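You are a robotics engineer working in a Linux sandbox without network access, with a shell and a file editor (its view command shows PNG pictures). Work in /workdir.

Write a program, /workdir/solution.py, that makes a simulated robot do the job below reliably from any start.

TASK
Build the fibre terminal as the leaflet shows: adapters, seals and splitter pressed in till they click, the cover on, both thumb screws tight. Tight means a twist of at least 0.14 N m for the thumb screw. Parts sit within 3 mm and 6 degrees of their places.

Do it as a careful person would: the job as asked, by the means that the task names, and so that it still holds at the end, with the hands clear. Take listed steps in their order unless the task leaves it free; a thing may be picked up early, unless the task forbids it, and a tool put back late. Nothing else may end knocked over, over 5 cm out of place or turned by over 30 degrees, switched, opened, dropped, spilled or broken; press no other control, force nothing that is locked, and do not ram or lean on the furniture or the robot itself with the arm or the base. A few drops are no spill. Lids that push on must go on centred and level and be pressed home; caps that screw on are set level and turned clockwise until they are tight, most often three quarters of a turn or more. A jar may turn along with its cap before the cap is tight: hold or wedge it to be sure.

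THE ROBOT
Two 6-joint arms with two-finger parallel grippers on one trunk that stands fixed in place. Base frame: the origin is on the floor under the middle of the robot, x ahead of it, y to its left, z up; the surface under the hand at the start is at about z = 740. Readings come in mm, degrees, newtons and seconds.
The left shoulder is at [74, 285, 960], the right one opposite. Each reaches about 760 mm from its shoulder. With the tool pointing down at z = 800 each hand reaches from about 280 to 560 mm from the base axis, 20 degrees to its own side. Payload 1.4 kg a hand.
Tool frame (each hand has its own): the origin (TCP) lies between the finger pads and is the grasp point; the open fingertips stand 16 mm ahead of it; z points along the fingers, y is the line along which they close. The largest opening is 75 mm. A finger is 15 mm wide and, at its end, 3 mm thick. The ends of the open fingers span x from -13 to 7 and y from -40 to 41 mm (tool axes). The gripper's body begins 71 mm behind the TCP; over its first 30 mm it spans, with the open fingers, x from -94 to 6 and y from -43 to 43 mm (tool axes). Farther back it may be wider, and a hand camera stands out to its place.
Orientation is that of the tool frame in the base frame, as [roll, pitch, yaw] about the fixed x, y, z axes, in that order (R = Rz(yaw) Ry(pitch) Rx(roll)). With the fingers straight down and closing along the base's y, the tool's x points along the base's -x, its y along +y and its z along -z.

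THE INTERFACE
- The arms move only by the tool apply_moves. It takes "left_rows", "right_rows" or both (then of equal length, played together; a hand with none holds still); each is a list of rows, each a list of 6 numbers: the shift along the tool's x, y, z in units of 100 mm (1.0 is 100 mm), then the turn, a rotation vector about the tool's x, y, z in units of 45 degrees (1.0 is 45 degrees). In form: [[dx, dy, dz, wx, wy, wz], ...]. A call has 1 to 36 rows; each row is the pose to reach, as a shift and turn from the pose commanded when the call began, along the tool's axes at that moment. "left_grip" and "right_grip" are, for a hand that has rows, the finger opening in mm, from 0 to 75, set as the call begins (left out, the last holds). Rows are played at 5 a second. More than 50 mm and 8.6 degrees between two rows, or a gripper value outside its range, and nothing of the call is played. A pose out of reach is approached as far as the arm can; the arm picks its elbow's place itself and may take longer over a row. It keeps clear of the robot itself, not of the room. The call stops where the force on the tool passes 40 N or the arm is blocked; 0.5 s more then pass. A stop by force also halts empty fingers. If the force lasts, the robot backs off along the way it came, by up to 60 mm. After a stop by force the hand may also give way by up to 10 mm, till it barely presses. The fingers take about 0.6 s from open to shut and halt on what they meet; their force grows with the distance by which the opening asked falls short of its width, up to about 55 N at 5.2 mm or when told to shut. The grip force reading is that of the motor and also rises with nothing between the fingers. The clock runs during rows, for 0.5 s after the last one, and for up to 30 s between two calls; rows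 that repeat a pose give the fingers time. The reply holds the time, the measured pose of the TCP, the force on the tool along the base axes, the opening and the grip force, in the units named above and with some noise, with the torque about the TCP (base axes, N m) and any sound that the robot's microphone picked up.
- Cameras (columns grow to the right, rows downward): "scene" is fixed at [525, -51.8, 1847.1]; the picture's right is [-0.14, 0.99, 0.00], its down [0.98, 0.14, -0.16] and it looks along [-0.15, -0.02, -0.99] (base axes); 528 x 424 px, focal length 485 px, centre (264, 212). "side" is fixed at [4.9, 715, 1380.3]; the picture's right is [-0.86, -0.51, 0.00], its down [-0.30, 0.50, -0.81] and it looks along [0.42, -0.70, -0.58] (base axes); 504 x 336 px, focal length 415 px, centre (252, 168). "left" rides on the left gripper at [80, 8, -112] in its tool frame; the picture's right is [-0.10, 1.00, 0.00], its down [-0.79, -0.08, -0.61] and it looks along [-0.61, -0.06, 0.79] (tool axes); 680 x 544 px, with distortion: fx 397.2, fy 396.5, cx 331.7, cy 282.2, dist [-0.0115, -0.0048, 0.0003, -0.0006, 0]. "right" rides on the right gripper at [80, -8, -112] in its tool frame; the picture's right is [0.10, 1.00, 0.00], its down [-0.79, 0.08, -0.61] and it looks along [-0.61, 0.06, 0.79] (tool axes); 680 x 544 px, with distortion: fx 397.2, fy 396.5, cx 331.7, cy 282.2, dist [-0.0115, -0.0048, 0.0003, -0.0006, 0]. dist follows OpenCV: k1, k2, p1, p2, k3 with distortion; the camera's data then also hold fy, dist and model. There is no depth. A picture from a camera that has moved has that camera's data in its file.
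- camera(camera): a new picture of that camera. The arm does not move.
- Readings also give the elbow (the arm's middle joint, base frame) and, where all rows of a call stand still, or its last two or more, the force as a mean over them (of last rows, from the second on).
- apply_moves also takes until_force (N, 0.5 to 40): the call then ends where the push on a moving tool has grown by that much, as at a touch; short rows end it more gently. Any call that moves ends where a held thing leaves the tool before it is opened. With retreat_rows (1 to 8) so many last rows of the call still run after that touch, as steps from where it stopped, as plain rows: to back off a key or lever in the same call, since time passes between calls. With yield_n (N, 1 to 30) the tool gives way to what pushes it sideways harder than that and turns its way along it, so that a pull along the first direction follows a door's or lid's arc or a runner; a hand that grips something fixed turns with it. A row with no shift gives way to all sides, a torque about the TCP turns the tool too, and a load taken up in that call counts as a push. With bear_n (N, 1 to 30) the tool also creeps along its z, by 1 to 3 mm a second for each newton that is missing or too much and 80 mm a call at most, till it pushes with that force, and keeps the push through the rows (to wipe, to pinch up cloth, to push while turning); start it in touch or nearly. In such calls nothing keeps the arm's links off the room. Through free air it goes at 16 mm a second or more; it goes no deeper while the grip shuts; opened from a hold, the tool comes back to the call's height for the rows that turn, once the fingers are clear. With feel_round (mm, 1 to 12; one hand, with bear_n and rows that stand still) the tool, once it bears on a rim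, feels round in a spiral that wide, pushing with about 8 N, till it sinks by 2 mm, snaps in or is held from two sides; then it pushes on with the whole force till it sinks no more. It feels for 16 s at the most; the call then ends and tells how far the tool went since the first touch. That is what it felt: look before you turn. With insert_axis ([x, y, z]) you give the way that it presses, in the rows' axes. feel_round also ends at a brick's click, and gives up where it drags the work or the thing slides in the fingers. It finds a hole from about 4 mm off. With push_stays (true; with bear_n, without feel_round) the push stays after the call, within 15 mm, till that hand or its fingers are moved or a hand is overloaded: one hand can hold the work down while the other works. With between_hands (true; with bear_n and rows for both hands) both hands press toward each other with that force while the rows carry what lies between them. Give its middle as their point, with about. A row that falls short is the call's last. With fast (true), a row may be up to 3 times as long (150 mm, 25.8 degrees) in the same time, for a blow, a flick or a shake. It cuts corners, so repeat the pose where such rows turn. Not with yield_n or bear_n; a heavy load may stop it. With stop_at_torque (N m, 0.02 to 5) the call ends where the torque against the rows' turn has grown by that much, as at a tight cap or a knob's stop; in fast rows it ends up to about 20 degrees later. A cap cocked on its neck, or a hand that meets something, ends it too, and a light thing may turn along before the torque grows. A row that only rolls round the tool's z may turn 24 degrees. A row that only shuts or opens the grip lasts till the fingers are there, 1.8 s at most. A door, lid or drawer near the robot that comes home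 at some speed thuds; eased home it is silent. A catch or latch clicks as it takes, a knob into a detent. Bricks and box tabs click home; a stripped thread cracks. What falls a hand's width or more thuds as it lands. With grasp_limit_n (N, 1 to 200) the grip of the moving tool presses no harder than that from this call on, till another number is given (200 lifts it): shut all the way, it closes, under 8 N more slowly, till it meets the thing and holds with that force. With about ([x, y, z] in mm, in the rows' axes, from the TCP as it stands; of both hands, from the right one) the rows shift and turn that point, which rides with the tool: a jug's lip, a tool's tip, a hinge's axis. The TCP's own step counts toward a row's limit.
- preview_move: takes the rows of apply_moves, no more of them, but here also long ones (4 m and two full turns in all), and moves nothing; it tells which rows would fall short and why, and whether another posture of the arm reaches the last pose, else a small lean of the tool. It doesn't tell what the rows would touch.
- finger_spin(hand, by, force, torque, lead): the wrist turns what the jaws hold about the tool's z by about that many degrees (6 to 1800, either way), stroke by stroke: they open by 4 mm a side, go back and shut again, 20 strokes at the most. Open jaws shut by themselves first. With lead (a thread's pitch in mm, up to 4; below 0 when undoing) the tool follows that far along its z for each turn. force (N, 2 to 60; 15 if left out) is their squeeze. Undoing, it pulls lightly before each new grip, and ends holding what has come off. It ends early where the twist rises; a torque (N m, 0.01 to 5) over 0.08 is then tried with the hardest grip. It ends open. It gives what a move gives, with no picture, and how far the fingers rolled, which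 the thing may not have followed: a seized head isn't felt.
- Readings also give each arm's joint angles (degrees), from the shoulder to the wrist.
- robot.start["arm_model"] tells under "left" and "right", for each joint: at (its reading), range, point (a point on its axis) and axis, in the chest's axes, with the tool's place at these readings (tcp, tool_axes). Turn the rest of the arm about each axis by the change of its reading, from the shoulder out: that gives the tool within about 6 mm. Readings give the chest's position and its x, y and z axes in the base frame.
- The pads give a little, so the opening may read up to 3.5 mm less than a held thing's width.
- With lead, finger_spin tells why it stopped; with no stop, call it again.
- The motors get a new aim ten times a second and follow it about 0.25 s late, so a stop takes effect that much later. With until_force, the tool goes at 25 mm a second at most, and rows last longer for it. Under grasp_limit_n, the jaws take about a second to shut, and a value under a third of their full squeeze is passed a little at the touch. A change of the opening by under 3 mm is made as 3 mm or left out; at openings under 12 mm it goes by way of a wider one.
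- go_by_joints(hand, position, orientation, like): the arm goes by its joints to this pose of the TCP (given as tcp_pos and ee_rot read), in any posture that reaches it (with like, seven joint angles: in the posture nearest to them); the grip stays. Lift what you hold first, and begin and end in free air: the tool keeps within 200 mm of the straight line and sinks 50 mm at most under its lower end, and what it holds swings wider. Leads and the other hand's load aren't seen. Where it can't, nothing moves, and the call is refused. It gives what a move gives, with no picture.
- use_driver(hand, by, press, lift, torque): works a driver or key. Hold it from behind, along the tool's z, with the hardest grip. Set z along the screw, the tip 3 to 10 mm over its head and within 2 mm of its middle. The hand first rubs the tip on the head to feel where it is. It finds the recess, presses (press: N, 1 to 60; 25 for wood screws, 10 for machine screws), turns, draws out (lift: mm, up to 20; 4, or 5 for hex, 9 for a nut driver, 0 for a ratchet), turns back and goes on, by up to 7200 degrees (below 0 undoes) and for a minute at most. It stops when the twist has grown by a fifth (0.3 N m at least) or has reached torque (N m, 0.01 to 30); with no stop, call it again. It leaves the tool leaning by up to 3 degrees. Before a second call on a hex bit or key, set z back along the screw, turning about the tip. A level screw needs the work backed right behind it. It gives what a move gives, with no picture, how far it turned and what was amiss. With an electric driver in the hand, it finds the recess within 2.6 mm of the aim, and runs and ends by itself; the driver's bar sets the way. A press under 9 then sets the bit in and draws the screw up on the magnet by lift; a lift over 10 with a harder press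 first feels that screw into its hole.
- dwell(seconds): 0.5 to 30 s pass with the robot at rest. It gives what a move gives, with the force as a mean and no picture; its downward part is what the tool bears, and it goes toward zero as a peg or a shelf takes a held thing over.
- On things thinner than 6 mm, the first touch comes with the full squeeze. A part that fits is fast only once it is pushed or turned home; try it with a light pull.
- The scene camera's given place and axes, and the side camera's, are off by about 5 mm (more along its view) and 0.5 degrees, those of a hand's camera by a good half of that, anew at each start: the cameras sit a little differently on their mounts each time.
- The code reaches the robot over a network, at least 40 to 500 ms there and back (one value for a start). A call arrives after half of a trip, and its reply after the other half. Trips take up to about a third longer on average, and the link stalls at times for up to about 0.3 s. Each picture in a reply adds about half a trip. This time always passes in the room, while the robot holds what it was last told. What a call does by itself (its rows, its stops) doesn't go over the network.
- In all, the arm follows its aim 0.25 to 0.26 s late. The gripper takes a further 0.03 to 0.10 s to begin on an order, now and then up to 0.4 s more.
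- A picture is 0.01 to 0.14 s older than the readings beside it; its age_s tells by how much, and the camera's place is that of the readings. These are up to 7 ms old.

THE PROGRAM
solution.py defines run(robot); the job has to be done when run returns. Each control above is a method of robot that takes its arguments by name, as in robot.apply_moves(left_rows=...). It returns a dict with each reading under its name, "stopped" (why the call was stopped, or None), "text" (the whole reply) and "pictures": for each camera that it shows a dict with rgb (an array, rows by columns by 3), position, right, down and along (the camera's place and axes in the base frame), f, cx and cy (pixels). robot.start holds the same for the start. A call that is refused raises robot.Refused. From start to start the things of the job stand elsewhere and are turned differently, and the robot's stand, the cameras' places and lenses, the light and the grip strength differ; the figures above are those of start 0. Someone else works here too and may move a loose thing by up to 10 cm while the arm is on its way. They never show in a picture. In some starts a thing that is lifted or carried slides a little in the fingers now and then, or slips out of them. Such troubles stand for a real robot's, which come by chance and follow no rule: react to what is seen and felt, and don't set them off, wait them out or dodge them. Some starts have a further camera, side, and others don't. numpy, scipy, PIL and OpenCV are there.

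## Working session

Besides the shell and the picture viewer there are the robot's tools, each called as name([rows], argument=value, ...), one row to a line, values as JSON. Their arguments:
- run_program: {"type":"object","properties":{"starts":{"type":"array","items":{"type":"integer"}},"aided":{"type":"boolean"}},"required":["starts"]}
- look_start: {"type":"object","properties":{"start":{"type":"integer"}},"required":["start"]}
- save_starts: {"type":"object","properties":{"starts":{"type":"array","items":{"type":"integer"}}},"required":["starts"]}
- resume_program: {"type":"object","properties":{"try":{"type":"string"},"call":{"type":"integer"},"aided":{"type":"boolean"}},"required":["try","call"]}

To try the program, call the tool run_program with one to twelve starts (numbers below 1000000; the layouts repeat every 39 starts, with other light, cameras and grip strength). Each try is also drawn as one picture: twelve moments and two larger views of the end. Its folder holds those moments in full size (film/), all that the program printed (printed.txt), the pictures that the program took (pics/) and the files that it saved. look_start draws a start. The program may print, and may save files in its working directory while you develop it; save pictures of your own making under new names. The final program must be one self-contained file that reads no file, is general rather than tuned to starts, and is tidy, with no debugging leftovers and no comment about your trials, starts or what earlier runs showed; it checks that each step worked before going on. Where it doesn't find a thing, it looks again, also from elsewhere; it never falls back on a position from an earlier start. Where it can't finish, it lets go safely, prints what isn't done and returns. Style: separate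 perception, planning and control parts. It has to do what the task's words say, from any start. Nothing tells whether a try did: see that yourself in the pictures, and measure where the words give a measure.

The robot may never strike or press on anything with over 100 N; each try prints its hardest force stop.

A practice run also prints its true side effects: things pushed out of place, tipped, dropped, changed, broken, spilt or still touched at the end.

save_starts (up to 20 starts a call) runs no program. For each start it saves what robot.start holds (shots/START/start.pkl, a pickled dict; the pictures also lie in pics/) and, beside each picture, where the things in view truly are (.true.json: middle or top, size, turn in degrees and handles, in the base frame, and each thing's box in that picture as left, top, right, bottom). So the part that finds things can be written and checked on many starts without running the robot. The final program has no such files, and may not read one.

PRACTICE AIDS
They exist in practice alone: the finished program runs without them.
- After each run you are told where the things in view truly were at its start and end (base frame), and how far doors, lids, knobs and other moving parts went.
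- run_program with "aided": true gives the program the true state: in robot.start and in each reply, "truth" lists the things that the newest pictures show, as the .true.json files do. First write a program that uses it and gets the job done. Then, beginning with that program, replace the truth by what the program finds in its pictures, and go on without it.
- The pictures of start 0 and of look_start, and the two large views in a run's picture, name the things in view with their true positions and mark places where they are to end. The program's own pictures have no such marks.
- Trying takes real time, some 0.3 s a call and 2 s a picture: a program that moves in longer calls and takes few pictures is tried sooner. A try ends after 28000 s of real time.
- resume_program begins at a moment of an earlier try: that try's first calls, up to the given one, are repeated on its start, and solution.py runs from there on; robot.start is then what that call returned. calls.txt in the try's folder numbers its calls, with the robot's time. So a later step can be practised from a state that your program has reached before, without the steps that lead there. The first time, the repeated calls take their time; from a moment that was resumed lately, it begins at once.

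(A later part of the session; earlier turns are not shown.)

```bash
cd /workdir; cat src/n_hand.py
```

```text
# =============================================================================
# Control: a hand at work
# =============================================================================

FULL_SQUEEZE = 200.0
SQUEEZES = {CAPSULE: 20.0, SPOOL: 20.0, DECK: 28.0}


class Hand:
    """An arm with its camera, and the thing that it carries."""

    def __init__(self, robot, name, world):
        self.robot, self.name, self.world = robot, name, world
        self.arm, self.load, self.parked = Arm(robot, name, world.calibration), None, False
        self.home = backward(name, pointing_down((300, -450 * SIDES[name], 950)))
        self.mount = find_mount(name, robot.start["pictures"][name], self.arm.width)
        self.viewpoints = Viewpoints(self._view(robot.start))

    def _view(self, reply):
        return HandView(reply["pictures"][self.name], self.world.calibration, self.name, self.arm.joints,
                        self.mount, self.arm.width)

    def look(self, case_doubt=0.0, unchecked=()):
        """Take a picture, and follow the load and the case in it. Returns it, and whether the case showed."""
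        view, load, case_seen = self._view(self.robot.camera(camera=self.name)), self.load, False
        keep_view(self, view)  # DEV
        if load:
            load.track(view)
            view.look_past(load)
        if not (load and load.kind is CASE):
            self.world.calibration.loosen(case_doubt * np.array([1, 1, 0.6]))
            case_seen = self.world.see_case(view, unchecked)
        if load:
            view.hide_on_tool(load.points)
        return view, case_seen

    def travel(self, joints, opening=None):
        """Go to a posture by a way that is clear of everything."""
        points, without = [BODY, finger_points(max(self.arm.width, opening or 0))], []
        if self.load:
            points.append(box_points(self.load.points))
            without = [self.world.case] * (self.load.kind is CASE)
        self.parked = False
        self.arm.follow(route(self.world, self.name, self.arm.joints, joints, np.concatenate(points), without), opening)

    def fly(self, pose, opening=None):
        self.travel(self.arm.joints_for(pose), opening)

    def rise(self, height=HOVER):
        """Go straight up, as far as the arm reaches."""
        poses = np.array([raised(self.arm.pose, step) for step in np.linspace(0, height, 7)])
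        within = joint_room(self.world.calibration.postures(self.name, poses)) > 2
        self.arm.line(poses[max(np.cumprod(within).sum() - 1, 0)], 12, free=False)

    def park(self):
        if not self.parked:
            self.travel(self.home, 75)
            self.arm.jump(self.home)
            self.parked = True

    def _measure(self, thing, reach):
        """Look at a thing from close by. Returns the picture."""
        view, case_seen = self.look()
        if thing.kind is CASE and not case_seen:
            self.world.case_lost = True
            raise Trouble("the case is not where it was")
        if thing.kind is not CASE and not self.world.examine(view, thing, reach):
            self.world.loose.remove(thing)
        return view

    def pick(self, hop):
        """Take a thing and lift it. Tells whether it lay as planned; if not, it is left alone."""
        arm, world, thing, grasp = self.arm, self.world, hop.thing, hop.grasp

        def tool():
            return (world.case if thing.kind is CASE else thing).spot @ hop.take

        def as_planned():
            return thing in world.things and thing.rest == grasp.start and np.all(np.less(gap(planned, tool()), (12, 12)))

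        planned = tool()
        self.fly(raised(planned, HOVER), grasp.opening)
        world.take_in(self._measure(thing, 5 + thing.doubt))
        if not as_planned() or Planner(world, thing).effort(self.name, tool()[None], grasp.opening, 0.5)[0] == np.inf:
            return False
        arm.settle(raised(tool(), 20), 15)
        self._measure(thing, 2)
        if not as_planned():
            self.rise(HOVER - 20)
            return False
        arm.settle(tool())
        arm.grip(0, grasp_limit_n=SQUEEZES.get(thing.kind, FULL_SQUEEZE))
        trace("gripped", thing.kind.name, width=arm.width, due=grasp.width, off=pose_error(arm.pose, tool()))  # DEV
        thing.doubt = 6.0
        if not max(grasp.width - 3.5, 1.2) < arm.width < grasp.width + 2:
            raise Trouble(f"the fingers did not close on the {thing.kind.name} as they should")
        self.load = Load(thing.kind, grasp, from_twist(to_twist(inverse(arm.pose) @ tool()) * [1, 0, 1, 0, 1, 0]) @ grasp.held)
        if thing.kind is not CASE:
            world.loose.remove(thing)
        self.rise()
        self.look()
        return True

    def release(self):
        opening, self.load = self.load.grasp.opening, None
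        self.arm.grip(opening)
        self.rise()

    def put(self, spot, rest, give):
        """Set the load down on a spot, over which the tool is to have the pose `give`."""
        arm, world, load = self.arm, self.world, self.load

        def tool():
            return spot @ give @ load.grasp.held @ inverse(load.pose)

        self.fly(raised(tool(), HOVER))
        view, _ = self.look()
        if load.kind is not CASE:
            world.take_in(view)
        if not has_room(world, load.kind, rest, spot):
            raise Trouble(f"the place for the {load.kind.name} is taken")
        arm.line(raised(tool(), 10), 15, free=False)
        arm.line(raised(tool(), -1.5), 5, free=False)
        trace("down", load.kind.name, off=pose_error(arm.pose, tool()))  # DEV
        if pose_error(arm.pose, tool())[2] > 6 or gap(arm.pose, tool())[1] > 3:
            world.unclear |= footprint(carry(arm.pose, load.points))
            raise Trouble(f"something lies where the {load.kind.name} is to go")
        if load.kind is CASE:
            world.calibration.place_landmark(spot, (5, 5, 3))
        else:
            world.loose.append(Thing(load.kind, rest, spot, 6.0))
        self.release()
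        world.take_in(self._measure(world.case if load.kind is CASE else world.loose[-1], 8))

    def sight_case(self, poses, opening=None):
        """Find the case anew from the first of these poses that shows it."""
        before = self.world.case.spot
        for pose in poses:
            self.fly(pose, opening)
            if self.look(3)[1]:
                if np.any(np.greater(gap(before, self.world.case.spot), (15, 8))):
                    raise Trouble("the case has been moved")
                return
        self.world.case_lost = True
        raise Trouble("the case is not where it was")

    def lookouts(self, pose):
        """Poses beside this one that the hand can take with what it holds."""
        poses = np.array([pose @ shift(x, y) for x in (0, -60, 60, 120) for y in (130, -130)])
        points = np.concatenate([BODY, finger_points(75), *([box_points(self.load.points)] if self.load else [])])
        return poses[(strain(self.world.calibration, self.name, poses, 0) < np.inf)
                     & (Terrain(self.world).clearance(poses, points, 12) > 10)]

    def bear_on(self, pose, point, forces, enough):
        """Push a point of the tool down ever harder, till it is enough; then ease off."""
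        for force in forces:
            try:
                self.arm.press([pose], point, force)
            except Trouble:
                break
            trace("press", force=force, off=pose_error(self.arm.pose, pose)[:3], read=self.arm.reply[self.name + "_force"], heard=self.arm.reply.get("heard"))  # DEV
            if enough(force):
                break
        self.arm.press([pose], point, 0)

    def confirm(self, seat, clicked, pushed=False):
        """Check by eye that a part which was let go sits in its seat. One that doesn't counts as loose again."""
        world = self.world
        for pose in (None, *self.lookouts(self.arm.pose)[:2]):
            if pose is not None:
                self.fly(pose)
            view, case_seen = self.look(3, unchecked=(seat,))
            found = world.in_seat(view, seat, 0.5 if case_seen and seat.clicks else 3)
            if found or clicked:
                break
        else:
            world.last_lost = world.seated(seat).middle[:2]
            raise Trouble(f"the {seat.kind.name} does not show in its seat")
        if seat.clicks and not clicked and not pushed:
            world.proud.append(seat)
        elif not clicked and found[1] > (1.8 if seat.clicks else 0.55 * seat.mouth):
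            world.loose.append(found[0])
            raise Trouble(f"the {seat.kind.name} does not go home")
        world.filled.append(seat)
        world.calibration.loosen((1, 1, 0.5))

    def push_home(self, seat, pose):
        """Press on a part that stands in its seat with the shut fingertips, whose pose is given in the case's frame."""
        arm, world, clicks = self.arm, self.world, self.arm.clicks
        self.sight_case([raised(world.case.spot @ pose, HOVER)], opening=0)
        arm.settle(raised(world.case.spot @ pose, seat.mouth + 4))
        arm.line(world.case.spot @ pose, 4, free=False)
        self.bear_on(world.case.spot @ pose, (0, 0, FINGERTIP), np.arange(4, max(seat.push, 20) + 1, 4),
                     lambda _: arm.clicks > clicks)
        self.rise()
        arm.grip(50)
        world.filled.remove(seat)
        world.proud.remove(seat)
        self.confirm(seat, arm.clicks > clicks, pushed=True)


# Where a mouth is tried, in units of its play.
TAPS = np.array([(0, 0), (0, 1.1), (0, -1.1), (1, 0.55), (-1, -0.55), (1, -0.55), (-1, 0.55), (0, 2.2), (0, -2.2),
                 (2, 0), (-2, 0), (1.2, 1.7), (-1.2, -1.7), (1.2, -1.7), (-1.2, 1.7)])
FLEX = 0.2  # mm by which a tool that bears on something reads lower for each newton


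class Insertion:
    """Puts a hand's load into its seat, at a pose in the case's frame: taps till the part sinks in, then presses."""

    def __init__(self, hand, seat, place):
        self.hand, self.arm, self.world, self.load = hand, hand.arm, hand.world, hand.load
        self.seat, self.place, self.clicks = seat, place, hand.arm.clicks
        self.sink = 5.0 if seat.toe else min(seat.mouth, 8.0)

    def _tool(self, offset, lead=1.0):
        return entry_pose(self.seat, self.world.case.spot @ self.place, self.load.pose, offset, lead)

    @property
    def _mouth(self):
        return self.world.case.spot @ self.place @ shift(-self.seat.toe, 0, self.seat.mouth)

    @property
    def _toe(self):
        return carry(self.load.pose, (-self.seat.toe, 0, 0))

    @property
    def _offset(self):
        return carry(inverse(self._mouth) @ self.arm.pose, self._toe)

    @property
    def _clicked(self):
        return self.arm.clicks > self.clicks

    def _approach(self, x, y):
        """Find the case from well above the mouth, and come down over this point of it."""
        self.hand.sight_case([self._tool((x, y, height)) for height in (40, 65)])
        self.hand.fly(self._tool((x, y, 40)))
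        self.arm.line(self._tool((x, y, 14)), 12)

    def _tap(self, x, y, case_doubt):
        """Dip the toe at this point of the mouth. Tells whether it seems to have gone in."""
        self.arm.line(self._tool((x, y, 6)), 8)
        if not self.hand.look(case_doubt)[1]:
            self.hand.rise(30)
            self._approach(x, y)
            self.arm.line(self._tool((x, y, 6)), 8)
        self.arm.aim(self._toe, self._mouth @ shift(x, y), 0.35 * np.add(self.seat.play, (bool(self.seat.toe), 0)))
        before = self._offset  # DEV
        self.arm.dip(self._toe, self._offset[2] + self.sink)
        trace("tap", nudge=(x, y), before=before, after=self._offset)  # DEV
        if -0.47 * self.sink < self._offset[2] < -0.25 * self.sink:
            self.arm.dip(self._toe, 2.5)
            trace("deeper", after=self._offset)  # DEV
            return self._offset[2] < -0.47 * self.sink - 0.6
        return self._offset[2] < -0.47 * self.sink and abs(self._offset[1] - y) < 2.5

    def _centre(self):
        """Bring a part that went in aside onto the middle of its seat."""
        self.arm.line(self._tool((self._offset[0], 0, 3 - self.seat.mouth)), 4, free=False)
        self.hand.look(1.0)
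        self.arm.aim(self._toe, self.world.case.spot @ self.place, (0.6, 0.3))
        self.arm.dip(self._toe, self._offset[2] + self.seat.mouth)
        trace("centred", after=self._offset)  # DEV

    def _straighten(self):
        """Slide the toe up to its side of the mouth, and set the part level."""
        x, y, _ = self._offset
        for poses in ([self._tool((x - along, y, -self.sink)) for along in (1.7, 3.3, 5)],
                      [self._tool((x - 5, y, -self.sink), lead) for lead in (0.8, 0.6, 0.4, 0.2, 0)]):
            self.arm.follow([self.arm.joints_for(pose) for pose in poses], free=False)

    def _press(self):
        """Go down for as long as the part follows, and push. Tells whether the part is in."""
        seat, (x, y, height) = self.seat, self._offset

        def entered(force):
            return self._clicked or self._offset[2] + FLEX * force < -0.55 * seat.mouth

        while True:
            aim = max(height - 7, -seat.mouth)
            self.arm.line(self._tool((x, y, aim), 0), 4, free=False)
            before, height = height, self._offset[2]
            if aim == -seat.mouth or height > (before + aim) / 2:
                break
        self.hand.bear_on(self._tool((x, y, aim), 0), self.load.pose[:3, 3], np.arange(4, seat.push + 1, 4),
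                          lambda force: self._clicked or (force >= 16 and not entered(force)))
        trace("pressed", offset=self._offset + seat.mouth * Z, clicked=self._clicked, entered=entered(1))  # DEV
        return entered(1)

    def _level(self):
        """Tells whether a large part lies level, and so not with one end on the mouth's rim."""
        self.hand.look(1.0)
        heights = carry(self.arm.pose @ self.load.pose, self.seat.kind.points * [1, 1, 0])[:, 2]
        trace("level", spread=np.ptp(heights))  # DEV
        return np.ptp(heights) < 0.7 * self.seat.mouth

    def run(self):
        hand, seat, case_doubt = self.hand, self.seat, 0.5
        taps = (2.2 * bool(seat.toe), seat.aside) + (TAPS[:, ::-1] if seat.aside else TAPS) * seat.play
        self._approach(*taps[0])
        for x, y in taps:
            sunk = self._tap(x, y, case_doubt)
            if sunk and seat.toe:
                self._straighten()
            if sunk and seat.aside:
                self._centre()
            if sunk and self._press() and (not seat.kind.pattern or self._level()):
                hand.release()
                return hand.confirm(seat, self._clicked)
            case_doubt = 2.0 if sunk else 0.5
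            hand.rise(10 - min(self._offset[2], 0))
        raise Trouble(f"the {seat.kind.name} does not enter its seat")


SCREW_PITCH, SCREW_TRAVEL, SCREW_OPENING, SCREW_PUSH = 0.8, 5.0, 35.0, 10.0
FREE_LAG, TWIST_PER_LAG = 0.9, np.radians(JOINT_STIFFNESS[5])  # degrees at most; N m a degree
SNUG, TIGHT, AIMED_AT = 0.12, 0.20, 0.28  # N m


class Screwing:
    """Turns a thumb screw down stroke by stroke. The twist is felt by how far the wrist lags behind its command."""

    def __init__(self, hand, seat, yaws):
        self.hand, self.arm, self.world, self.seat, self.yaws = hand, hand.arm, hand.world, seat, yaws
        self.lags = []

    @property
    def turned(self):
        return self.world.turned.get(self.seat, 0.0)

    def _tool(self, yaw):
        sunk = min(SCREW_PITCH * self.turned / 360, SCREW_TRAVEL)
        return screwing_pose(raised(self.world.case.spot @ self.seat.place, -sunk), yaw)

    def _turn(self, yaws):
        """Turn through these yaws, bearing down so that the case stays put. Returns the twist at their end."""
        arm, before = self.arm, self.arm.command[5]
        arm.press([self._tool(yaw) for yaw in yaws], (0, 0, 0), SCREW_PUSH)
        self.lags.append((arm.command - arm.read)[5] * np.sign(arm.command[5] - before))
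        return (self.lags[-1] - min(np.median(self.lags), FREE_LAG)) * TWIST_PER_LAG

    def _stroke(self, firm):
        """Take hold, turn clockwise and let go. A light hold slips before it can harm the thread."""
        arm, (high, low) = self.arm, self.yaws
        yaws = np.arange(high - 3.5, max(low, high - 70), -3.5) if firm else np.arange(high - 7.5, low, -7.5)
        arm.settle(self._tool(high))
        arm.grip(0, grasp_limit_n=FULL_SQUEEZE if firm else 30)
        if not 17 < arm.width < 25:
            raise Trouble("the fingers did not close on the screw's head")
        twists = []
        for part in np.array_split(yaws, len(yaws) if firm else len(yaws) // 6):
            twists.append(self._turn(part))
            if twists[-1] > (AIMED_AT if firm else SNUG):
                break
        trace("stroke", firm=firm, turned=self.turned, twists=np.array(twists), lag=np.median(self.lags), width=arm.width)  # DEV
        self.world.turned[self.seat] = self.turned + high - part[-1]
        arm.press([self._tool(part[-1] + 2)], (0, 0, 0), 0)
        arm.grip(SCREW_OPENING)
        return max(twists), part[-1]

    def _find_cover(self):
        """Look at the cover from the screw's head, or from higher up where too little of it shows from there."""
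        for height in (0, 30, 60):
            if height:
                self.arm.line(raised(self._tool(self.yaws[0]), height), 12)
            if self.hand.look(1.5)[1]:
                return
        self.world.case_lost = True
        raise Trouble("the cover is not where it was")

    def run(self):
        hand, high, firm = self.hand, self.yaws[0], False
        hand.sight_case([raised(self._tool(yaw), 40) for yaw in np.linspace(*self.yaws, 3)], opening=SCREW_OPENING)
        hand.fly(raised(self._tool(high), 25))
        while self.turned < 12 * 360:
            twist, yaw = self._stroke(firm)
            if firm and twist > TIGHT:
                return hand.rise(30)
            firm = twist > SNUG
            self.arm.follow([self.arm.joints_for(self._tool(back)) for back in np.arange(high, yaw, -7.5)[::-1]])
            self._find_cover()
        raise Trouble("the screw does not get tight")
```

```bash
cd /workdir; cat src/j_world.py src/g_sight.py src/z_dev.py
```

```text
# =============================================================================
# Perception: what is known of the table and the things on it
# =============================================================================

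GOOD_FIT, SURE_FIT = 0.55, 0.72


class World:
    """The loose things, the seats that are filled, and where there is table. The case is the calibration's landmark."""

    def __init__(self, calibration):
        self.calibration = calibration
        self.loose, self.filled, self.proud, self.turned, self.last_lost = [], [], [], {}, None
        self.table, self.specks, self.trodden, self.unclear = np.zeros((4, *CHART_SIZE), bool)
        self._case, self.case_lost = Thing(CASE, CASE.rests[0], np.eye(4)), True

    @property
    def case(self):
        self._case.spot = self.calibration.landmark
        return self._case

    def seated(self, seat):
        return Thing(seat.kind, seat.kind.rests[0], self.calibration.landmark @ seat.place)

    @property
    def things(self):
        return [self.case, *map(self.seated, self.filled), *self.loose]

    def of_kind(self, kind):
        return [thing for thing in self.loose if thing.kind is kind]

    def missing(self, kind):
        return kind.count - sum(thing.kind is kind for thing in self.things)

    def overlook(self, views):
        """Find the case in any of a fixed camera's pictures."""
        found = [pair[0] for pair in (spot_large(view, Chart(view), CASE, slant=1.0) for view in views) if pair]
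        best = max(found, key=lambda thing: thing.quality, default=None)
        self.case_lost = best is None or best.quality < GOOD_FIT
        self.calibration.place_landmark(shift(450, 0, TABLE) if self.case_lost else best.spot, (10, 10, 1.5))

    def chart_table(self, views):
        """Chart the table afresh from a fixed camera's pictures, set right by where the case shows in them."""
        guess = inverse(views[0].pose) @ self.case.pose
        fit = max((search(view, CASE.shape, [guess], spread((15, 15, 2, 0.5, 0.5, 2)), 16) for view in views),
                  key=lambda fit: fit.quality)
        for view in views if fit.quality > GOOD_FIT else ():
            view.pose = shift(*(self.case.spot - view.pose @ fit.pose)[:2, 3]) @ view.pose
        self.table = largest(grown(grown(np.any([Chart(view).paints["table"] for view in views], 0), -4), 4))
        self.specks = grown(grown(self.table, 30), -30) & ~self.table

    def see_case(self, view, unchecked=()):
        """Follow the case, or the cover on it, in a hand's picture, and calibrate by it. Tells whether it was seen."""
        shape, place = built_shape(tuple(self.filled), unchecked)
        expected, cov = self.calibration.expect(view.hand, view.joints)
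        guess, into = inverse(view.mount) @ expected @ place, twist_map(inverse(place))
        doubt = np.sqrt(np.trace(cov[:3, :3]))
        if not self.case_lost and len(visible_edges(view, shape, guess).points) < 70:
            return False
        yaws = (-8, -4, 0, 4, 8) if doubt > 8 else (-2.5, 0, 2.5) if doubt > 2.5 else (0,)
        wide = 4 * into @ cov @ into.T + spread((1, 1, 1, 0.3, 0.3, 0.3))
        fit = search(view, shape, [guess @ turn(2, yaw) for yaw in yaws], wide, min(8 + 5 * doubt, 70), flat=True)
        if fit.quality < SURE_FIT:
            other = self._find_case(view, shape, place, guess, doubt)
            fit = other if other and other.count >= 150 and other.quality > fit.quality + 0.05 else fit
        fit = refine(view, shape, fit.pose, fit.pose, spread((6, 6, 6, 2, 2, 2)), (2.5, 1.5, 1.5))
        trace("case", view.tag, quality=fit.quality, n=fit.count, doubt=doubt, off=to_twist(inverse(guess) @ fit.pose))  # DEV
        if fit.quality < GOOD_FIT or fit.count < 60:
            return False
        sight = (view.hand, view.joints, view.mount @ fit.pose @ inverse(place),
                 twist_map(place) @ fit.cov @ twist_map(place).T)
        if not self.calibration.observe(*sight, gate=7):
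            if fit.count < 150:
                return False
            trace("case re-placed")  # DEV
            self.calibration.place_landmark(view.pose @ fit.pose @ inverse(place), (30, 30, 10))
            if not self.calibration.observe(*sight, gate=12):
                return False
        view.pose = self.calibration.tool(view.hand, view.joints) @ view.mount
        self.case_lost = False
        return True

    def _find_case(self, view, shape, place, guess, doubt):
        """The best fit anywhere in the picture. A cover, which looks alike both ways, is taken not to have turned round."""
        kind = COVER if any(seat.kind is COVER for seat in self.filled) else CASE
        found = spot_large(view, Chart(view), kind, slant=np.clip(doubt / 4, 0.6, 4), level=place[2, 3])
        twins = [pose for pose in found[1].pose @ turns(2) if kind is CASE or pose[:3, 0] @ guess[:3, 0] > 0] if found else []
        return search(view, shape, twins, spread((3, 3, 2, 1, 1, 2)), 8, flat=True) if twins else None

    def take_in(self, view):
        """Bring the loose things up to date with a hand's picture."""
        chart = Chart(view)
        self.table |= largest(grown(grown(chart.paints["table"], -4), 4))
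        self.unclear &= ~grown(chart.shown, -20)
        taken = np.zeros(CHART_SIZE, bool)
        for seat in self.filled:
            if seat.kind is not COVER:
                taken |= grown(chart.outline(self.seated(seat)), 5)
        for kind in LOOSE_KINDS:
            self.loose = [thing for thing in self.loose if thing.kind is not kind or not self._gone(chart, thing)]
            if sum(seat.kind is kind for seat in self.filled) < kind.count:
                (self._take_large if kind.pattern else self._take_small)(view, chart, kind, taken)
            for thing in self.of_kind(kind):
                self.trodden |= footprint(thing.points)
                if kind is not COVER:
                    taken |= grown(chart.outline(thing), 3)
        self.trodden |= footprint(self.case.points)

    @staticmethod
    def _gone(chart, thing):
        outline = chart.outline(thing)
        return chart.paints["table"][outline].mean() > 0.5 and chart.paints[thing.kind.paint][outline].mean() < 0.03

    def _adopt(self, old, new):
        trace("saw", new.kind.name, new.rest.roll, at=new.middle, yaw=heading(new.spot[:3, 0]), q=new.quality, d=new.doubt, old=old and new.middle - old.middle)  # DEV
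        if old is None:
            self.loose.append(new)
        else:
            old.become(new)

    def _take_large(self, view, chart, kind, taken):
        old = next(iter(self.of_kind(kind)), None)
        if old is not None:
            if chart.shown[chart.outline(old)].mean() < 0.5:
                return
            new, _ = locate(view, [old], 4 + old.doubt)
            if new.quality > GOOD_FIT:
                if new.doubt < old.doubt or np.linalg.norm(new.middle - old.middle) > 5:
                    self._adopt(old, new)
                return
        found = spot_large(view, chart, kind, taken)
        if found and found[0].quality > GOOD_FIT and chart.shown[chart.outline(found[0])].mean() > 0.6:
            self._adopt(old, found[0])

    def _take_small(self, view, chart, kind, taken):
        for middle in chart.blobs(kind, taken):
            seen = [(np.linalg.norm(middle - GRID[chart.outline(thing)].mean(0)), k, thing)
                    for k, thing in enumerate(self.of_kind(kind))]
            apart, _, old = min(seen, default=(np.inf, 0, None))
            doubt = chart.distance[cells(middle)] / 80
            if doubt > 6.5 or (apart < 8 and doubt > 0.85 * old.doubt):
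                continue
            spot = self._spot_behind(chart, middle)
            new, _ = locate(view, any_way(kind, spot), 9)
            outline = chart.outline(new)
            around = grown(outline, 16) & ~outline & chart.shown
            painted = min(chart.paints[kind.paint][outline].mean() / kind.fill, 1)
            on_leaflet = middle[0] > 580 and chart.paints["table"][around].mean() < 0.3 and spot[2, 3] == TABLE
            if new.quality > GOOD_FIT and new.quality * painted > 0.5 and not on_leaflet:
                self._adopt(old if apart < 18 else None, new)

    def _spot_behind(self, chart, point):
        """Where a small thing lies that shows at this point of the chart: on the highest face along the line of sight."""
        faces, spot = {CASE: CASE_FLOOR, DECK: 3.5, COVER: 12.1, HOLDER: 3.0}, np.r_[point, TABLE]
        for thing in self.things:
            if thing.kind in faces:
                level = thing.spot[2, 3] + faces[thing.kind]
                place = point + (chart.eye[:2] - point) * (level - TABLE) / (chart.eye[2] - chart.HEIGHT)
                if level > spot[2] and footprint(thing.points)[cells(place)]:
                    spot = np.r_[place, level]
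        return shift(*spot)

    def examine(self, view, thing, reach):
        """Measure one loose thing from close by. Tells whether it is still there."""
        new, _ = locate(view, [thing] if reach < 4 or thing.kind.pattern else any_way(thing.kind, thing.spot), reach)
        trace("examined", new.kind.name, new.rest.roll, at=new.middle, yaw=heading(new.spot[:3, 0]), q=new.quality, moved=new.middle - thing.middle)  # DEV
        if new.quality > GOOD_FIT:
            thing.become(new)
        return new.quality > GOOD_FIT

    def in_seat(self, view, seat, doubt):
        """The part as it shows in its seat, and by how much its highest corner is over the seated height; or None."""
        due, camera = self.seated(seat), inverse(view.pose)
        guesses = [camera @ raised(due.pose, height) for height in np.arange(0, seat.mouth + 3, 3)]
        fit = search(view, seat.kind.shape, guesses, spread((doubt, doubt, 3, 2, 2, 1 + doubt / 2)), 3 + 4 * doubt)
        moved = carry(view.pose @ fit.pose, seat.kind.points) - due.points
        trace("in seat", seat.kind.name, q=fit.quality, n=fit.count, off=to_twist(inverse(due.pose) @ view.pose @ fit.pose), top=moved[:, 2].max())  # DEV
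        return (due.at(view.pose @ fit.pose), moved[:, 2].max()) if fit.quality > 0.45 else None
# =============================================================================
# Perception: the cameras on the hands
# =============================================================================

MOUNTS = {"left": from_twist([79.9, 7.9, -112, -28.456, -31.376, 91.767]),
          "right": from_twist([79.9, -7.6, -111.6, -30.569, -27.724, 81.097])}
# Sections of a finger: z, its two ends in x, and its thickness.
FINGER = ((16, -5.7, 5.5, 2.8), (1.5, -19, 6.3, 4.9), (-12.7, -27.6, 6.5, 7.5), (-58, -55, 7.5, 26), (-71, -60, 7.5, 26))


def find_mount(hand, picture, opening):
    """The camera's true pose in the tool frame, from how it sees the open fingers."""
    view, fingers, given = View(picture), finger_shape(opening), inverse(MOUNTS[hand])
    view.hidden[400:] = 1
    cov = spread([3.5, 3.5, 3.5, 0.4, 0.4, 0.4], MOUNTS[hand])
    starts = [start for depth in (-8, -4, 0, 4, 8) for start in slide(view, fingers, shift(z=depth) @ given, 30, keep=2)]
    starts.sort(key=lambda start: -start[0])
    fits = [refine(view, fingers, frame(given[:3, :3], pose[:3, 3]), given, cov, (8, 6, 4, 3, 2, 1.5, 1.5))
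            for _, pose in starts[:3]]
    best = max(fits, key=lambda fit: fit.quality)
    return inverse(best.pose)


class HandView(View):
    """A picture from a hand, with the posture that it was taken in."""

    def __init__(self, picture, calibration, hand, joints, mount, opening):
        super().__init__(picture)
        self.hand, self.joints, self.mount = hand, joints, mount
        self.tag = ""  # DEV
        self.pose = calibration.tool(hand, joints) @ mount
        for side, pair in itertools.product((-1, 1), zip(FINGER, FINGER[1:])):
            self.hide_on_tool([(x, side * (opening / 2 + out), z) for z, *ends, thickness in pair
                               for x in ends for out in (0, thickness)])
        self.hide_on_tool(corners((-94, -60, -100), (7, 60, -61)))
        self.hidden[470:] = 1

    def hide_on_tool(self, points):
        self.hide(carry(inverse(self.mount), points))

    def look_past(self, load):
        """Mask what a held thing hides, and bring back the contrast of what shows through it."""
        for piece in load.kind.opaque:
            self.hide_on_tool(carry(load.pose, piece))
        behind = np.zeros_like(self.hidden)
        self.hide(carry(inverse(self.mount), load.points), 0, behind)
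        veiled = behind > self.hidden
        if veiled.any():
            self.smooth[veiled] = np.maximum(3 * self.smooth[veiled] - 2 * np.median(self.smooth[veiled], 0), 0)


class Load:
    """A thing between the fingers. Its pose is in the tool frame."""

    def __init__(self, kind, grasp, pose):
        self.kind, self.grasp, self.pose, self.last_seen = kind, grasp, pose, None

    @property
    def points(self):
        return carry(self.pose, self.kind.points)

    def refit(self, view, doubt):
        """The pose that the picture shows, given the deviations of the known one along the tool's axes."""
        middle = carry(self.pose, (0, 0, self.kind.rests[0].height))
        cov = spread(doubt, inverse(self.pose) @ shift(*middle))
        fit = search(view, self.kind.shape, [inverse(view.mount) @ self.pose], cov, 4 + 4 * doubt[0])
        return view.mount @ fit.pose, fit.quality

    def track(self, view):
        """Measure the pose at the first look, and follow any sliding at later ones. Returns the fit's quality."""
        loose = (2.5, 0.5, 2.0, 0.7, 5, 0.7)
        if self.last_seen is None:
            self.pose, _ = self.refit(view, (1.5, 0.4, 0.5, 0.5, 2, 0.5))
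        seen, quality = self.refit(view, loose)
        if self.last_seen is None:
            self.last_seen = seen
        camera = inverse(view.mount)
        before, now = (view.project(carry(camera @ pose, self.kind.points)) for pose in (self.last_seen, seen))
        if quality > 0.45 and np.median(np.linalg.norm(now - before, axis=1)) > 1.5:
            self.pose, self.last_seen = seen @ inverse(self.last_seen) @ self.pose, seen
        trace("held", self.kind.name, view.tag, q=quality, off=pose_error(self.pose, self.grasp.held), seen=pose_error(seen, self.grasp.held))  # DEV
        return quality
# ---- development only -------------------------------------------------------
import os, pickle, time, traceback, glob
np.set_printoptions(linewidth=220, suppress=True, precision=2)
DEV = dict(calls=0, log=None, phase=0, t=0.0, t0=time.time(), truth=None)
RESUME = None
STOP_AFTER = None


def trace(*a, **k):
    if DEV["log"] is None:
        DEV["log"] = open("log.txt", "a")
    def show(v):
        try: return str(np.round(v, 2)) if not isinstance(v, (str, bool, type(None))) else str(v)
        except Exception: return str(v)
    print("%d" % DEV["calls"], *a, *["%s=%s" % (n, show(v)) for n, v in k.items()], file=DEV["log"], flush=True)


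class Counting:
    def __init__(self, robot):
        self.robot, self.start, self.Refused = robot, robot.start, robot.Refused

    def __getattr__(self, name):
        def call(**k):
            DEV["calls"] += 1
            reply = getattr(self.robot, name)(**k)
            DEV["t"] = reply.get("time_s", DEV["t"])
            if name == "camera":
                DEV["truth"], DEV["picture"] = reply.get("truth"), reply["pictures"][k["camera"]]
            if reply.get("heard") or reply.get("stopped"):
                trace("REPLY", heard=reply.get("heard"), stopped=reply.get("stopped"))
            return reply
        return call


def keep_view(hand, view):
    view.tag = "v%d" % DEV["calls"]
    os.makedirs("views", exist_ok=True)
    picture = {k: v for k, v in DEV["picture"].items() if k != "rgb"}
    picture["png"] = cv2.imencode(".png", np.asarray(DEV["picture"]["rgb"], np.uint8))[1]
    pickle.dump(dict(picture=picture, hand=hand.name, joints=view.joints, mount=hand.mount, width=hand.arm.width, pose=view.pose,
                     case=hand.world.case.spot, truth=DEV["truth"], state=hand.world.calibration.state, load=hand.load and (hand.load.kind.name, hand.load.pose)),
                open("views/%d.pkl" % DEV["calls"], "wb"))


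def _known():
    known = {name: value for name, value in globals().items() if isinstance(value, (type, Kind)) and getattr(value, "__module__", None) == Kind.__module__}
    known.update({"seat%d" % k: seat for k, seat in enumerate(itertools.chain(*STEPS))})
    return known


def checkpoint(job):
    ids = {id(value): name for name, value in _known().items()}
    ids[id(job.robot)] = "robot"
    ids.update({id(hand.viewpoints): "viewpoints" for hand in job.hands.values()})
    class P(pickle.Pickler):
        def persistent_id(self, obj): return ids.get(id(obj))
    os.makedirs("ckpt", exist_ok=True)
    with open("ckpt/%d.pkl" % DEV["calls"], "wb") as f:
        P(f).dump((job, DEV["phase"], DEV["calls"]))
    trace("--- checkpoint", t=DEV["t"], real=time.time() - DEV["t0"], cpu=time.process_time(), mb=__import__('resource').getrusage(0).ru_maxrss // 1024)


def restore(path, robot):
    known = {**_known(), "robot": robot, "viewpoints": None}
    class U(pickle.Unpickler):
        def persistent_load(self, name): return known[name]
    job, DEV["phase"], DEV["calls"] = U(open(path, "rb")).load()
    job.world.__dict__.setdefault('unclear', np.zeros(CHART_SIZE, bool))
    for name, hand in job.hands.items():
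        picture = dict(rgb=np.zeros((544, 680, 3)), f=397.2, cx=331.7, cy=282.2, position=(0, 0, 0), right=X, down=Y, along=Z)
        hand.viewpoints = Viewpoints(HandView(picture, job.world.calibration, name, hand.arm.joints, hand.mount, 75))
    return job


def dev_run(robot):
    cv2.setNumThreads(1)
    robot = Counting(robot)
    job = restore(glob.glob("/workdir/runs/%s/ckpt/%d.pkl" % RESUME)[0], robot) if RESUME else Job(robot)
    try:
        for DEV["phase"], phase in list(enumerate((job.get_bearings, job.look_round, job.place_case, job.assemble)))[DEV["phase"]:]:
            trace("=== PHASE", phase.__name__)
            phase()
            if phase.__name__ == STOP_AFTER:
                break
    except GiveUp as reason:
        print(f"Giving up: {reason}.")
    except Exception:
        trace("CRASH", traceback.format_exc())
        print("CRASH", traceback.format_exc()[-300:])
        return
    checkpoint(job)
    job.withdraw()
    print("Not done: " + ", ".join(job.left_to_do()) if job.left_to_do() else "The terminal is built.")
```

```bash
cd /workdir; cat src/m_planner.py src/l_terrain.py
```

```text
# =============================================================================
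# Planning: which hand takes what, how, and by which way
# =============================================================================

HOVER, HOP_COST, YAWS = 48.0, 3.0, 24
LEAST_ELBOW = 30.0  # the elbow is not to be straighter than this


def strain(calibration, hand, poses, rise=HOVER):
    """Cost of reaching each tool pose from above; infinite where a joint or the trunk is in the way."""
    joints = calibration.postures(hand, np.stack([poses, raised(poses, rise)]))
    room, elbow = joint_room(joints).min(0), joints[..., 2].min(0)
    ahead = spread_out(poses, HAND_ENDS)[..., 0].min(1) - TRUNK_FRONT
    cost = ((np.maximum(16 - room, 0) / 9) ** 2 + (np.maximum(60 - elbow, 0) / 22) ** 2
            + (np.maximum(20 - ahead, 0) / 14) ** 2)
    return np.where((room > 4) & (elbow > LEAST_ELBOW) & (ahead > 0), cost, np.inf)


def entry_pose(seat, place, held, offset=(0, 0, 0), lead=1.0):
    """Tool pose that puts the held part's toe this far from where it enters, with this share of its lead."""
    toe = shift(-seat.toe)
    return place @ shift(z=seat.mouth) @ shift(*offset) @ toe @ turn(1, -seat.lead * lead) @ inverse(held @ toe)


@dataclass
class Hop:
    """One carry: `take` is the tool's pose over the thing's spot, and `spot` is where the thing is to go."""
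    cost: float
    hand: str
    thing: Thing
    grasp: Grasp
    take: np.ndarray
    spot: np.ndarray
    goal: int = None


class Planner:
    """Plans the carrying of one thing among the others. It is not to be set down on the barred part of the table."""

    def __init__(self, world, thing, barred=False, ignoring=(), besides=()):
        self.calibration, self.thing = world.calibration, thing
        self.terrain = Terrain(world, (thing, *ignoring), besides)
        self.terrain.taken |= barred

    def effort(self, hand, poses, opening, care=1.0):
        """Cost of each tool pose: that of reaching it, and more where the hand has little room."""
        cost = strain(self.calibration, hand, poses)
        poses = raised(poses, 4 * (1 - care))
        for points, least, wanted in ((finger_points(opening), (2, 0.3), (8, 0.3)), (BODY, (8, 4), (16, 10))):
            for (margin, height), fine in ((least, np.inf), (wanted, 1.2)):
                able = np.flatnonzero(cost < np.inf)
                cost[able[self.terrain.clearance(poses[able], points, margin) < height]] += fine
        return cost

    def staging_spots(self):
        """Places for the thing, each in all turns, and for each rest the vacant ones among them.

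        They are the places nearest to both shoulders, those nearest to either, and the roomiest.
        """
        kind, terrain = self.thing.kind, self.terrain

        def vacant(points, rest):
            spots = (np.array([shift(*point, TABLE) for point in points]).reshape(-1, 1, 4, 4) @ turns(YAWS))
            spots = spots.reshape(-1, 4, 4)
            return spots, terrain.vacant(spots, kind, rest, 10 if kind.pattern else 20) & rest.stable

        points = GRID[::5, ::5][(terrain.ground & ~terrain.taken)[::5, ::5]]
        points = points[vacant(points, self.thing.rest)[1].reshape(-1, YAWS).any(1)]
        reaches = np.array([np.linalg.norm(points - shoulder(hand)[:2], axis=1) for hand in SIDES])
        room = cv2.distanceTransform(np.uint8(~terrain.taken), cv2.DIST_L2, 5)[cells(points)] * CELL
        chosen = []
        for merit, spacing in ((reaches.max(0), 22), (np.abs(reaches.min(0) - 400), 45),
                               (np.maximum(reaches.min(0), 470) - np.minimum(room, 120), 45)):
            for _ in range(22):
                if np.any(merit < np.inf):
                    chosen.append(points[merit.argmin()])
                    merit = np.where(np.linalg.norm(points - chosen[-1], axis=1) < spacing, np.inf, merit)
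        return vacant(chosen, self.thing.rest)[0], {rest: vacant(chosen, rest)[1] for rest in kind.rests}

    def _efforts_at(self, hand, spots, vacant, tool, opening):
        cost = np.full(len(spots), np.inf)
        cost[vacant] = self.effort(hand, spots[vacant] @ tool, opening)
        return cost

    def _goal_efforts(self, hand, grasp, goals, seats, later):
        if seats is not None and not grasp.exact:
            return np.full(len(goals), np.inf)
        tools = goals @ grasp.give
        cost = strain(self.calibration, hand, tools) if later else self.effort(hand, tools, grasp.opening)
        if seats is None:
            return cost
        entries = np.array([entry_pose(seat, goal, grasp.held) for seat, goal in zip(seats, goals)])
        return np.maximum(cost, strain(self.calibration, hand, entries, 30))

    @cached_property
    def takes(self):
        """For each hand and grasp, the cost of taking the thing in each of its alike turns."""
        spots = self.thing.spot @ turns(self.thing.rest.twins)
        return {(hand, grasp): self.effort(hand, spots @ grasp.take, grasp.opening) + grasp.cost
                for hand in SIDES for grasp in GRASPS[self.thing.kind] if grasp.start == self.thing.rest}

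    @property
    def can_take(self):
        return any(np.any(costs < np.inf) for costs in self.takes.values())

    def next_hop(self, goals, seats=None, later=False):
        """The first hop of the cheapest way onto any of the goal spots, or None.

        Seats say how each goal is entered. Goals that are for later are not gone to at once.
        """
        onward = {}
        for hand, grasp in itertools.product(SIDES, GRASPS[self.thing.kind]):
            cost = self._goal_efforts(hand, grasp, goals, seats, later)
            onward[hand, grasp] = cost.min(), goals[cost.argmin()], int(cost.argmin())
        if later:
            onward = self._staged(onward)
        elif self._first_hop(onward).cost > HOP_COST:
            staged = self._staged(onward)
            onward = {choice: min(onward[choice], staged[choice], key=lambda way: way[0]) for choice in onward}
        hop = self._first_hop(onward)
        return hop if hop.cost < np.inf else None

    def _first_hop(self, onward):
        hand, grasp = min(self.takes, key=lambda choice: self.takes[choice].min() + onward[choice][0])
        (cost, spot, goal), takes = onward[hand, grasp], self.takes[hand, grasp]
        twin = turns(len(takes))[takes.argmin()]
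        return Hop(cost + takes.min(), hand, self.thing, grasp, twin @ grasp.take, spot, goal)

    def _staged(self, direct):
        """For each hand and grasp, the cheapest way on that sets the thing down at least once more."""
        spots, vacant = self.staging_spots()
        staged, takes, gives = dict.fromkeys(direct, (np.inf, None, None)), {}, {}
        for hand, grasp in direct:
            takes[hand, grasp] = self._efforts_at(hand, spots, vacant[grasp.start], grasp.take, grasp.opening)
            gives[hand, grasp] = (takes[hand, grasp] if grasp.give is grasp.take else
                                  self._efforts_at(hand, spots, vacant[grasp.end], grasp.give, grasp.opening))
        carrying = HOP_COST + np.linalg.norm(spots[:, :2, 3] - self.thing.middle[:2], axis=1) / 1000
        for _ in range(3 if len(spots) else 0):
            from_spot = {rest: np.full(len(spots), np.inf) for rest in self.thing.kind.rests}
            for (hand, grasp), cost in takes.items():
                cost = 1.5 * cost + grasp.cost + min(direct[hand, grasp][0], staged[hand, grasp][0])
                alike = cost.reshape(-1, grasp.start.twins, YAWS // grasp.start.twins).min(1)
                from_spot[grasp.start] = np.minimum(from_spot[grasp.start], np.tile(alike, grasp.start.twins).ravel())
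            for (hand, grasp), cost in gives.items():
                cost = cost + carrying + from_spot[grasp.end]
                staged[hand, grasp] = cost.min(), spots[cost.argmin()], None
        return staged

    def hop_into(self, landmark, seats, later=False):
        """The first hop toward any of these seats; its goal is then an index into them."""
        twins = turns(self.thing.kind.rests[0].twins)
        hop = self.next_hop(np.concatenate([landmark @ seat.place @ twins for seat in seats]),
                            [seat for seat in seats for _ in twins], later)
        return hop if hop is None or hop.goal is None else replace(hop, goal=hop.goal // len(twins))

    def place_to_leave(self, hand, grasp):
        """The best vacant spot for the thing as it is held now, how it will lie there and the tool's pose; or None."""
        spots, vacant = self.staging_spots()
        rest, give = (grasp.end, grasp.give) if grasp.end.stable else (grasp.start, grasp.take)
        cost = self._efforts_at(hand, spots, vacant[rest], give, grasp.opening)
        cost += np.linalg.norm(spots[:, :2, 3] - self.thing.middle[:2], axis=1) / 200
        return (spots[cost.argmin()], rest, give) if np.any(cost < np.inf) else None


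def plan_hop(world, things, seats, landmark, barred=False, later=False):
    """The best next hop that brings one of these things toward one of the seats; else one that makes room for it."""
    hops = [Planner(world, thing, barred).hop_into(landmark, seats, later) for thing in things]
    if any(hops):
        return min(filter(None, hops), key=lambda hop: hop.cost)
    for thing in things:
        near = [other for other in world.loose if other is not thing and other.kind in GRASPS
                and np.linalg.norm(other.middle - thing.middle) < 260]
        for other in sorted(near, key=lambda other: np.linalg.norm(other.middle - thing.middle)):
            freed = Planner(world, thing, barred, [other]).hop_into(landmark, seats, later)
            if freed:
                hand = carry(thing.spot @ freed.take, np.r_[BODY, finger_points(75)])
                hop = Planner(world, other, barred | grown(footprint(hand), 10)).hop_into(
                    landmark, seats_of(other.kind), later=True)
                if hop:
                    return hop
    return None


def screwing_pose(place, yaw=0.0):
    """The tool upright on the head of a screw that stands at this place."""
    return pointing_down(carry(place, (0, 0, 21 + FINGERTIP)), yaw)


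def screwing_plan(world, seat):
    """The hand that can turn a screw by the longest strokes, and the yaws at which these begin and end."""
    plans, place = [], world.case.spot @ seat.place
    for hand in SIDES:
        yaws = heading(place[:3, 3] - shoulder(hand)) + np.arange(120, -121, -5)
        able = strain(world.calibration, hand, np.array([screwing_pose(place, yaw) for yaw in yaws]), 30) < 2.5
        runs = [list(run) for good, run in itertools.groupby(range(len(yaws)), able.__getitem__) if good]
        plans += [(len(run), hand, (yaws[run[0]], yaws[run[-1]])) for run in runs if len(run) > 10]
    if not plans:
        raise Trouble("no hand can turn the screw")
    return max(plans)[1:]


def pushing_plan(world, seat):
    """The hand that can best press on a part's top with its shut fingertips, and its pose in the case's frame."""
    top = carry(seat.place, (0, 0, seat.kind.points[:, 2].max()))
    poses = np.array([pointing_down(top, yaw, tilt) @ shift(z=-FINGERTIP) for tilt in (0, 15, 30) for yaw in range(0, 360, 30)])
    costs = {hand: strain(world.calibration, hand, world.case.spot @ poses) + np.arange(len(poses)) // 12 for hand in SIDES}
    hand = min(costs, key=lambda hand: costs[hand].min())
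    if costs[hand].min() == np.inf:
        raise Trouble(f"no hand can press on the {seat.kind.name}")
    return hand, poses[costs[hand].argmin()]


def work_cost(world, spots):
    """How awkward the work would be with the case on each of these spots."""
    total = np.zeros(len(spots))
    for seat in itertools.chain(*STEPS):
        lying = world.of_kind(seat.kind)
        near_hand = "left" if lying and np.mean([thing.middle[1] for thing in lying]) > 0 else "right"
        twins = turns(min(seat.kind.rests[0].twins, 8))
        tools = [(seat.place @ twin @ grasp.give, grasp.cost) for twin in twins for grasp in GRASPS[seat.kind]
                 if grasp.exact]
        total += np.min([strain(world.calibration, hand, spots @ tool) + cost + HOP_COST * (hand != near_hand)
                         for hand in SIDES for tool, cost in tools], 0)
        if seat.kind is SCREW:
            heads = spots @ screwing_pose(seat.place)
            total += np.min([np.sort([strain(world.calibration, hand, heads @ twin, 25) for twin in turns(12)], 0)[5]
                             for hand in SIDES], 0)
    return total


def case_place(world):
    """A spot that makes the work easier than where the case stands, or None; and the things in its way."""
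    case, movable = world.case, [thing for thing in world.loose if thing.kind in GRASPS]
    spots = np.concatenate([shift(*point, TABLE) @ turns(YAWS) for point in lattice((320, -320), (540, 160), 20)])
    planner = Planner(world, case, ignoring=movable)
    spots = spots[planner.terrain.vacant(spots, CASE, CASE.rests[0], 14)]
    in_way = np.zeros((len(spots), len(movable)), bool)
    for k, thing in enumerate(movable):
        offsets = box_points(thing.points)[None, :, :2] - spots[:, None, :2, 3]
        in_way[:, k] = np.all(np.abs(offsets @ spots[:, :2, :2]) < [95 + 24, 70 + 24], -1).any(1)
    carrying = np.min([takes.min() + strain(world.calibration, hand, spots @ grasp.give)
                       for (hand, grasp), takes in planner.takes.items()], 0)
    cost = 4 * HOP_COST + np.minimum(carrying, 3 * HOP_COST) + work_cost(world, spots)
    cost += in_way @ [HOP_COST * (2 if thing.kind.pattern else 0.8) for thing in movable]
    present = work_cost(world, case.spot[None])[0]
    trace("case places", n=len(spots), present=present, best=cost.min(initial=999))  # DEV
    for k in np.argsort(cost)[:10]:
        if cost[k] < present and planner.next_hop(spots[k, None]):
            moved = [replace(case, spot=spots[k])]
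            return spots[k], [thing for thing, under in zip(movable, in_way[k]) if under or not
                              Planner(world, thing, ignoring=[case], besides=moved).can_take]
    return None, []


def route(world, hand, start, goal, points, without=()):
    """Joint waypoints from one posture to another that keep these points of the hand clear of everything."""
    terrain, up = Terrain(world, without), -np.eye(6)[1]

    def drawn_in(joints):
        hub = backward(hand, pointing_down(shoulder(hand) + [370, 0, -70]))
        return np.r_[np.clip(joints[0], -35, 35), hub[1:5], np.clip(joints[5], -90, 90)]

    def room(waypoints):
        legs = [np.linspace(a, b, 3 + int(np.abs(b - a).max() / 4)) for a, b in zip([start, *waypoints], waypoints)]
        poses = np.array([world.calibration.tool(hand, joints) for joints in np.concatenate(legs)])
        left = np.minimum(terrain.clearance(poses, points, 12),
                          spread_out(poses, HAND_ENDS)[..., 0].min(1) - TRUNK_FRONT + 15)
        return left.min() - min(15, left[0] - 1, left[-1] - 1)

    ways = [[goal]] + [[start + lift * up, goal + lift * up, goal] for lift in (4, 9, 16)]
    ways += [[start + lift * up, drawn_in(start), drawn_in(goal), goal + lift * up, goal] for lift in (0, 8)]
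    return next((way for way in ways if room(way) >= 0), None) or max(ways, key=room)


class Viewpoints:
    """Poses from which a hand can look at the table, of which each is used once."""

    POINTS = np.c_[lattice((230, -490), (730, 510), 20), np.zeros(26 * 51) + TABLE + 8]

    def __init__(self, view):
        self.hand, self.lens = view.hand, view
        base, side = shoulder(self.hand), SIDES[self.hand]
        self.poses = np.array([pointing_down((x, y * side, z), heading((x - base[0], y * side - base[1])) + yaw, tilt)
                               for x, y, z in lattice((270, -430, 835), (570, 110, 955), 60)
                               for yaw in (-75, -35, 0, 35, 75) for tilt in (-20, 0, 20, 40)])
        self.poses = self.poses[joint_room(backward(self.hand, self.poses)) > 8]
        self.unused = np.ones(len(self.poses), bool)

    def usable(self, world):
        able = self.unused & (strain(world.calibration, self.hand, self.poses, 0) < 1)
        points = np.concatenate([BODY, finger_points(75)[:8]])
        return np.flatnonzero(able)[Terrain(world).clearance(self.poses[able], points, 36) > 30]

    def showing(self, which, points):
        """For each of these poses, which of the points it shows from above and near enough."""
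        cameras = self.poses[which] @ self.lens.mount
        rays = (points - cameras[:, None, :3, 3]).astype(np.float32)
        local, distance = rays @ cameras[:, :3, :3].astype(np.float32), np.linalg.norm(rays, axis=2)
        return ((distance < 420) & (np.minimum(local[..., 2], -rays[..., 2]) > 0.62 * distance)
                & self.lens.shows(self.lens.project(local), self.roomy, 35))

    @cached_property
    def roomy(self):
        return cv2.dilate(self.lens.hidden, np.ones((61, 61), np.uint8))

    def of_case(self, world, count):
        """Poses that show the case well, in postures that differ as much as may be, in a handy order."""
        which = self.usable(world)
        share = self.showing(which, box_points(world.case.points)[::3]).mean(1)
        which = which[np.argsort(-share)][:max(np.sum(share > 0.7 * share.max()), count)]
        joints, chosen = backward(self.hand, self.poses[which]), [0]
        apart = np.linalg.norm(joints[:, None] - joints, axis=2)
        while len(chosen) < count:
            chosen.append(apart[chosen].min(0).argmax())
        for k in range(1, count):
            chosen[k:] = sorted(chosen[k:], key=lambda other: apart[chosen[k - 1], other])
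        self.unused[which[chosen]] = False
        return self.poses[which[chosen]]

    def best(self, world, interest):
        """The pose that shows most of what is of interest among POINTS: its worth, its index and what it shows."""
        which = self.usable(world)
        shown = self.showing(which, self.POINTS)
        best = (shown @ interest).argmax()
        return shown[best] @ interest, which[best], shown[best]
# =============================================================================
# Planning: room for the hands
# =============================================================================

LEAFLET_NEAREST, LEAFLET_SLOPE, LEAFLET_HEIGHT = 560.0, 3.5, 280.0
TRUNK_FRONT = 200.0
# Points of the hand in the tool frame: its body, camera and wrist, and those that must stay ahead of the trunk.
BODY = np.concatenate([lattice((-94, -50, -125), (7, 50, -71), 17)[3::4], corners((-94, -50, -125), (7, 50, -71)),
                       carry(shift(80, 0, -112) @ turn(1, -38), corners((-17, -25, -30), (17, 25, 5))),
                       lattice((20, 0, -125), (60, 0, -125), 20), [-44, 0, -200] + 70 * turns(12)[:, :3, 0]])
HAND_ENDS = np.array([(0, 0, 0), (80, 0, -112), (-94, 43, -85), (-94, -43, -85), (-44, 0, -166), (-44, 0, -240)], float)


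def finger_points(opening):
    sections, points = np.array(FINGER[::-1], float), []
    for z in (16, 11, 6, 0, -6, -13, -22, -34, -46, -58):
        back, front, thickness = (np.interp(z, sections[:, 0], column) for column in sections.T[1:])
        for x in np.linspace(back, front, 3 if z > 10 else 5):
            points += [(x, side * (opening / 2 + thickness), z) for side in (-1, 1)]
            points += [(x, side * opening / 2, z) for side in (-1, 1) if z > 10]
    return np.array(points)


def box_points(points):
    """Points that fill the box round these, closely enough to feel any obstacle."""
    return lattice(points.min(0), points.max(0), 18)


def spread_out(poses, points):
    """The points under each pose of a stack."""
    poses = poses.astype(np.float32)
    return np.asarray(points, np.float32) @ poses[:, :3, :3].transpose(0, 2, 1) + poses[:, None, :3, 3]


class Terrain:
    """Heights of all that stands on the table, and the part of the table where things may be set down."""

    def __init__(self, world, without=(), besides=()):
        self.height, self.widened = np.full(CHART_SIZE, TABLE, np.float32), {}
        table = world.table | grown(world.trodden | footprint(world.case.points), 6)
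        leaflet = footprint(GRID[table]) & ~table & (GRID[..., 0] > LEAFLET_NEAREST)
        leaflet = grown(largest(grown(leaflet, -20)), 24)
        depth = np.cumsum(np.maximum.accumulate(leaflet, 0), 0) * CELL
        self.height += np.minimum(LEAFLET_SLOPE * depth, LEAFLET_HEIGHT)
        self.taken = (depth > 0) | world.unclear
        for thing in (*world.things, *besides):
            if thing not in without:
                self.taken |= footprint(thing.points)
                for hull in thing.kind.shape.hulls:
                    hull = carry(thing.pose, hull)
                    np.maximum(self.height, footprint(hull) * np.float32(hull[:, 2].max()), out=self.height)
        among_things = footprint(GRID[world.trodden | footprint(world.case.points)])
        self.ground = among_things | (grown(among_things, 30) & grown(grown(table, 10), -16))

    def clearance(self, poses, points, margin):
        """For each pose, how high its lowest point is over all that lies within the margin sideways."""
        if margin not in self.widened:
            self.widened[margin] = cv2.dilate(self.height, disc(margin))
        points = spread_out(poses, points)
        return (points[..., 2] - self.widened[margin][cells(points)]).min(1)

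    def vacant(self, spots, kind, rest, margin, charted=True):
        """On which spots the thing would lie on charted table, with this margin to all else."""
        free = (self.ground | (not charted)) & ~grown(self.taken, margin)
        outline = box_points(carry(kind.lying(rest), kind.points) * [1, 1, 0])
        vacant = free[cells(spots[:, :3, 3])]
        vacant[vacant] = free[cells(spread_out(spots[vacant], outline))].all(1)
        return vacant


def has_room(world, kind, rest, spot):
    """Whether a thing of this kind can be set down on the spot."""
    itself = [thing for thing in world.things if thing.kind is kind and kind.pattern]
    return Terrain(world, itself).vacant(spot[None], kind, rest, 3, charted=False)[0]
```

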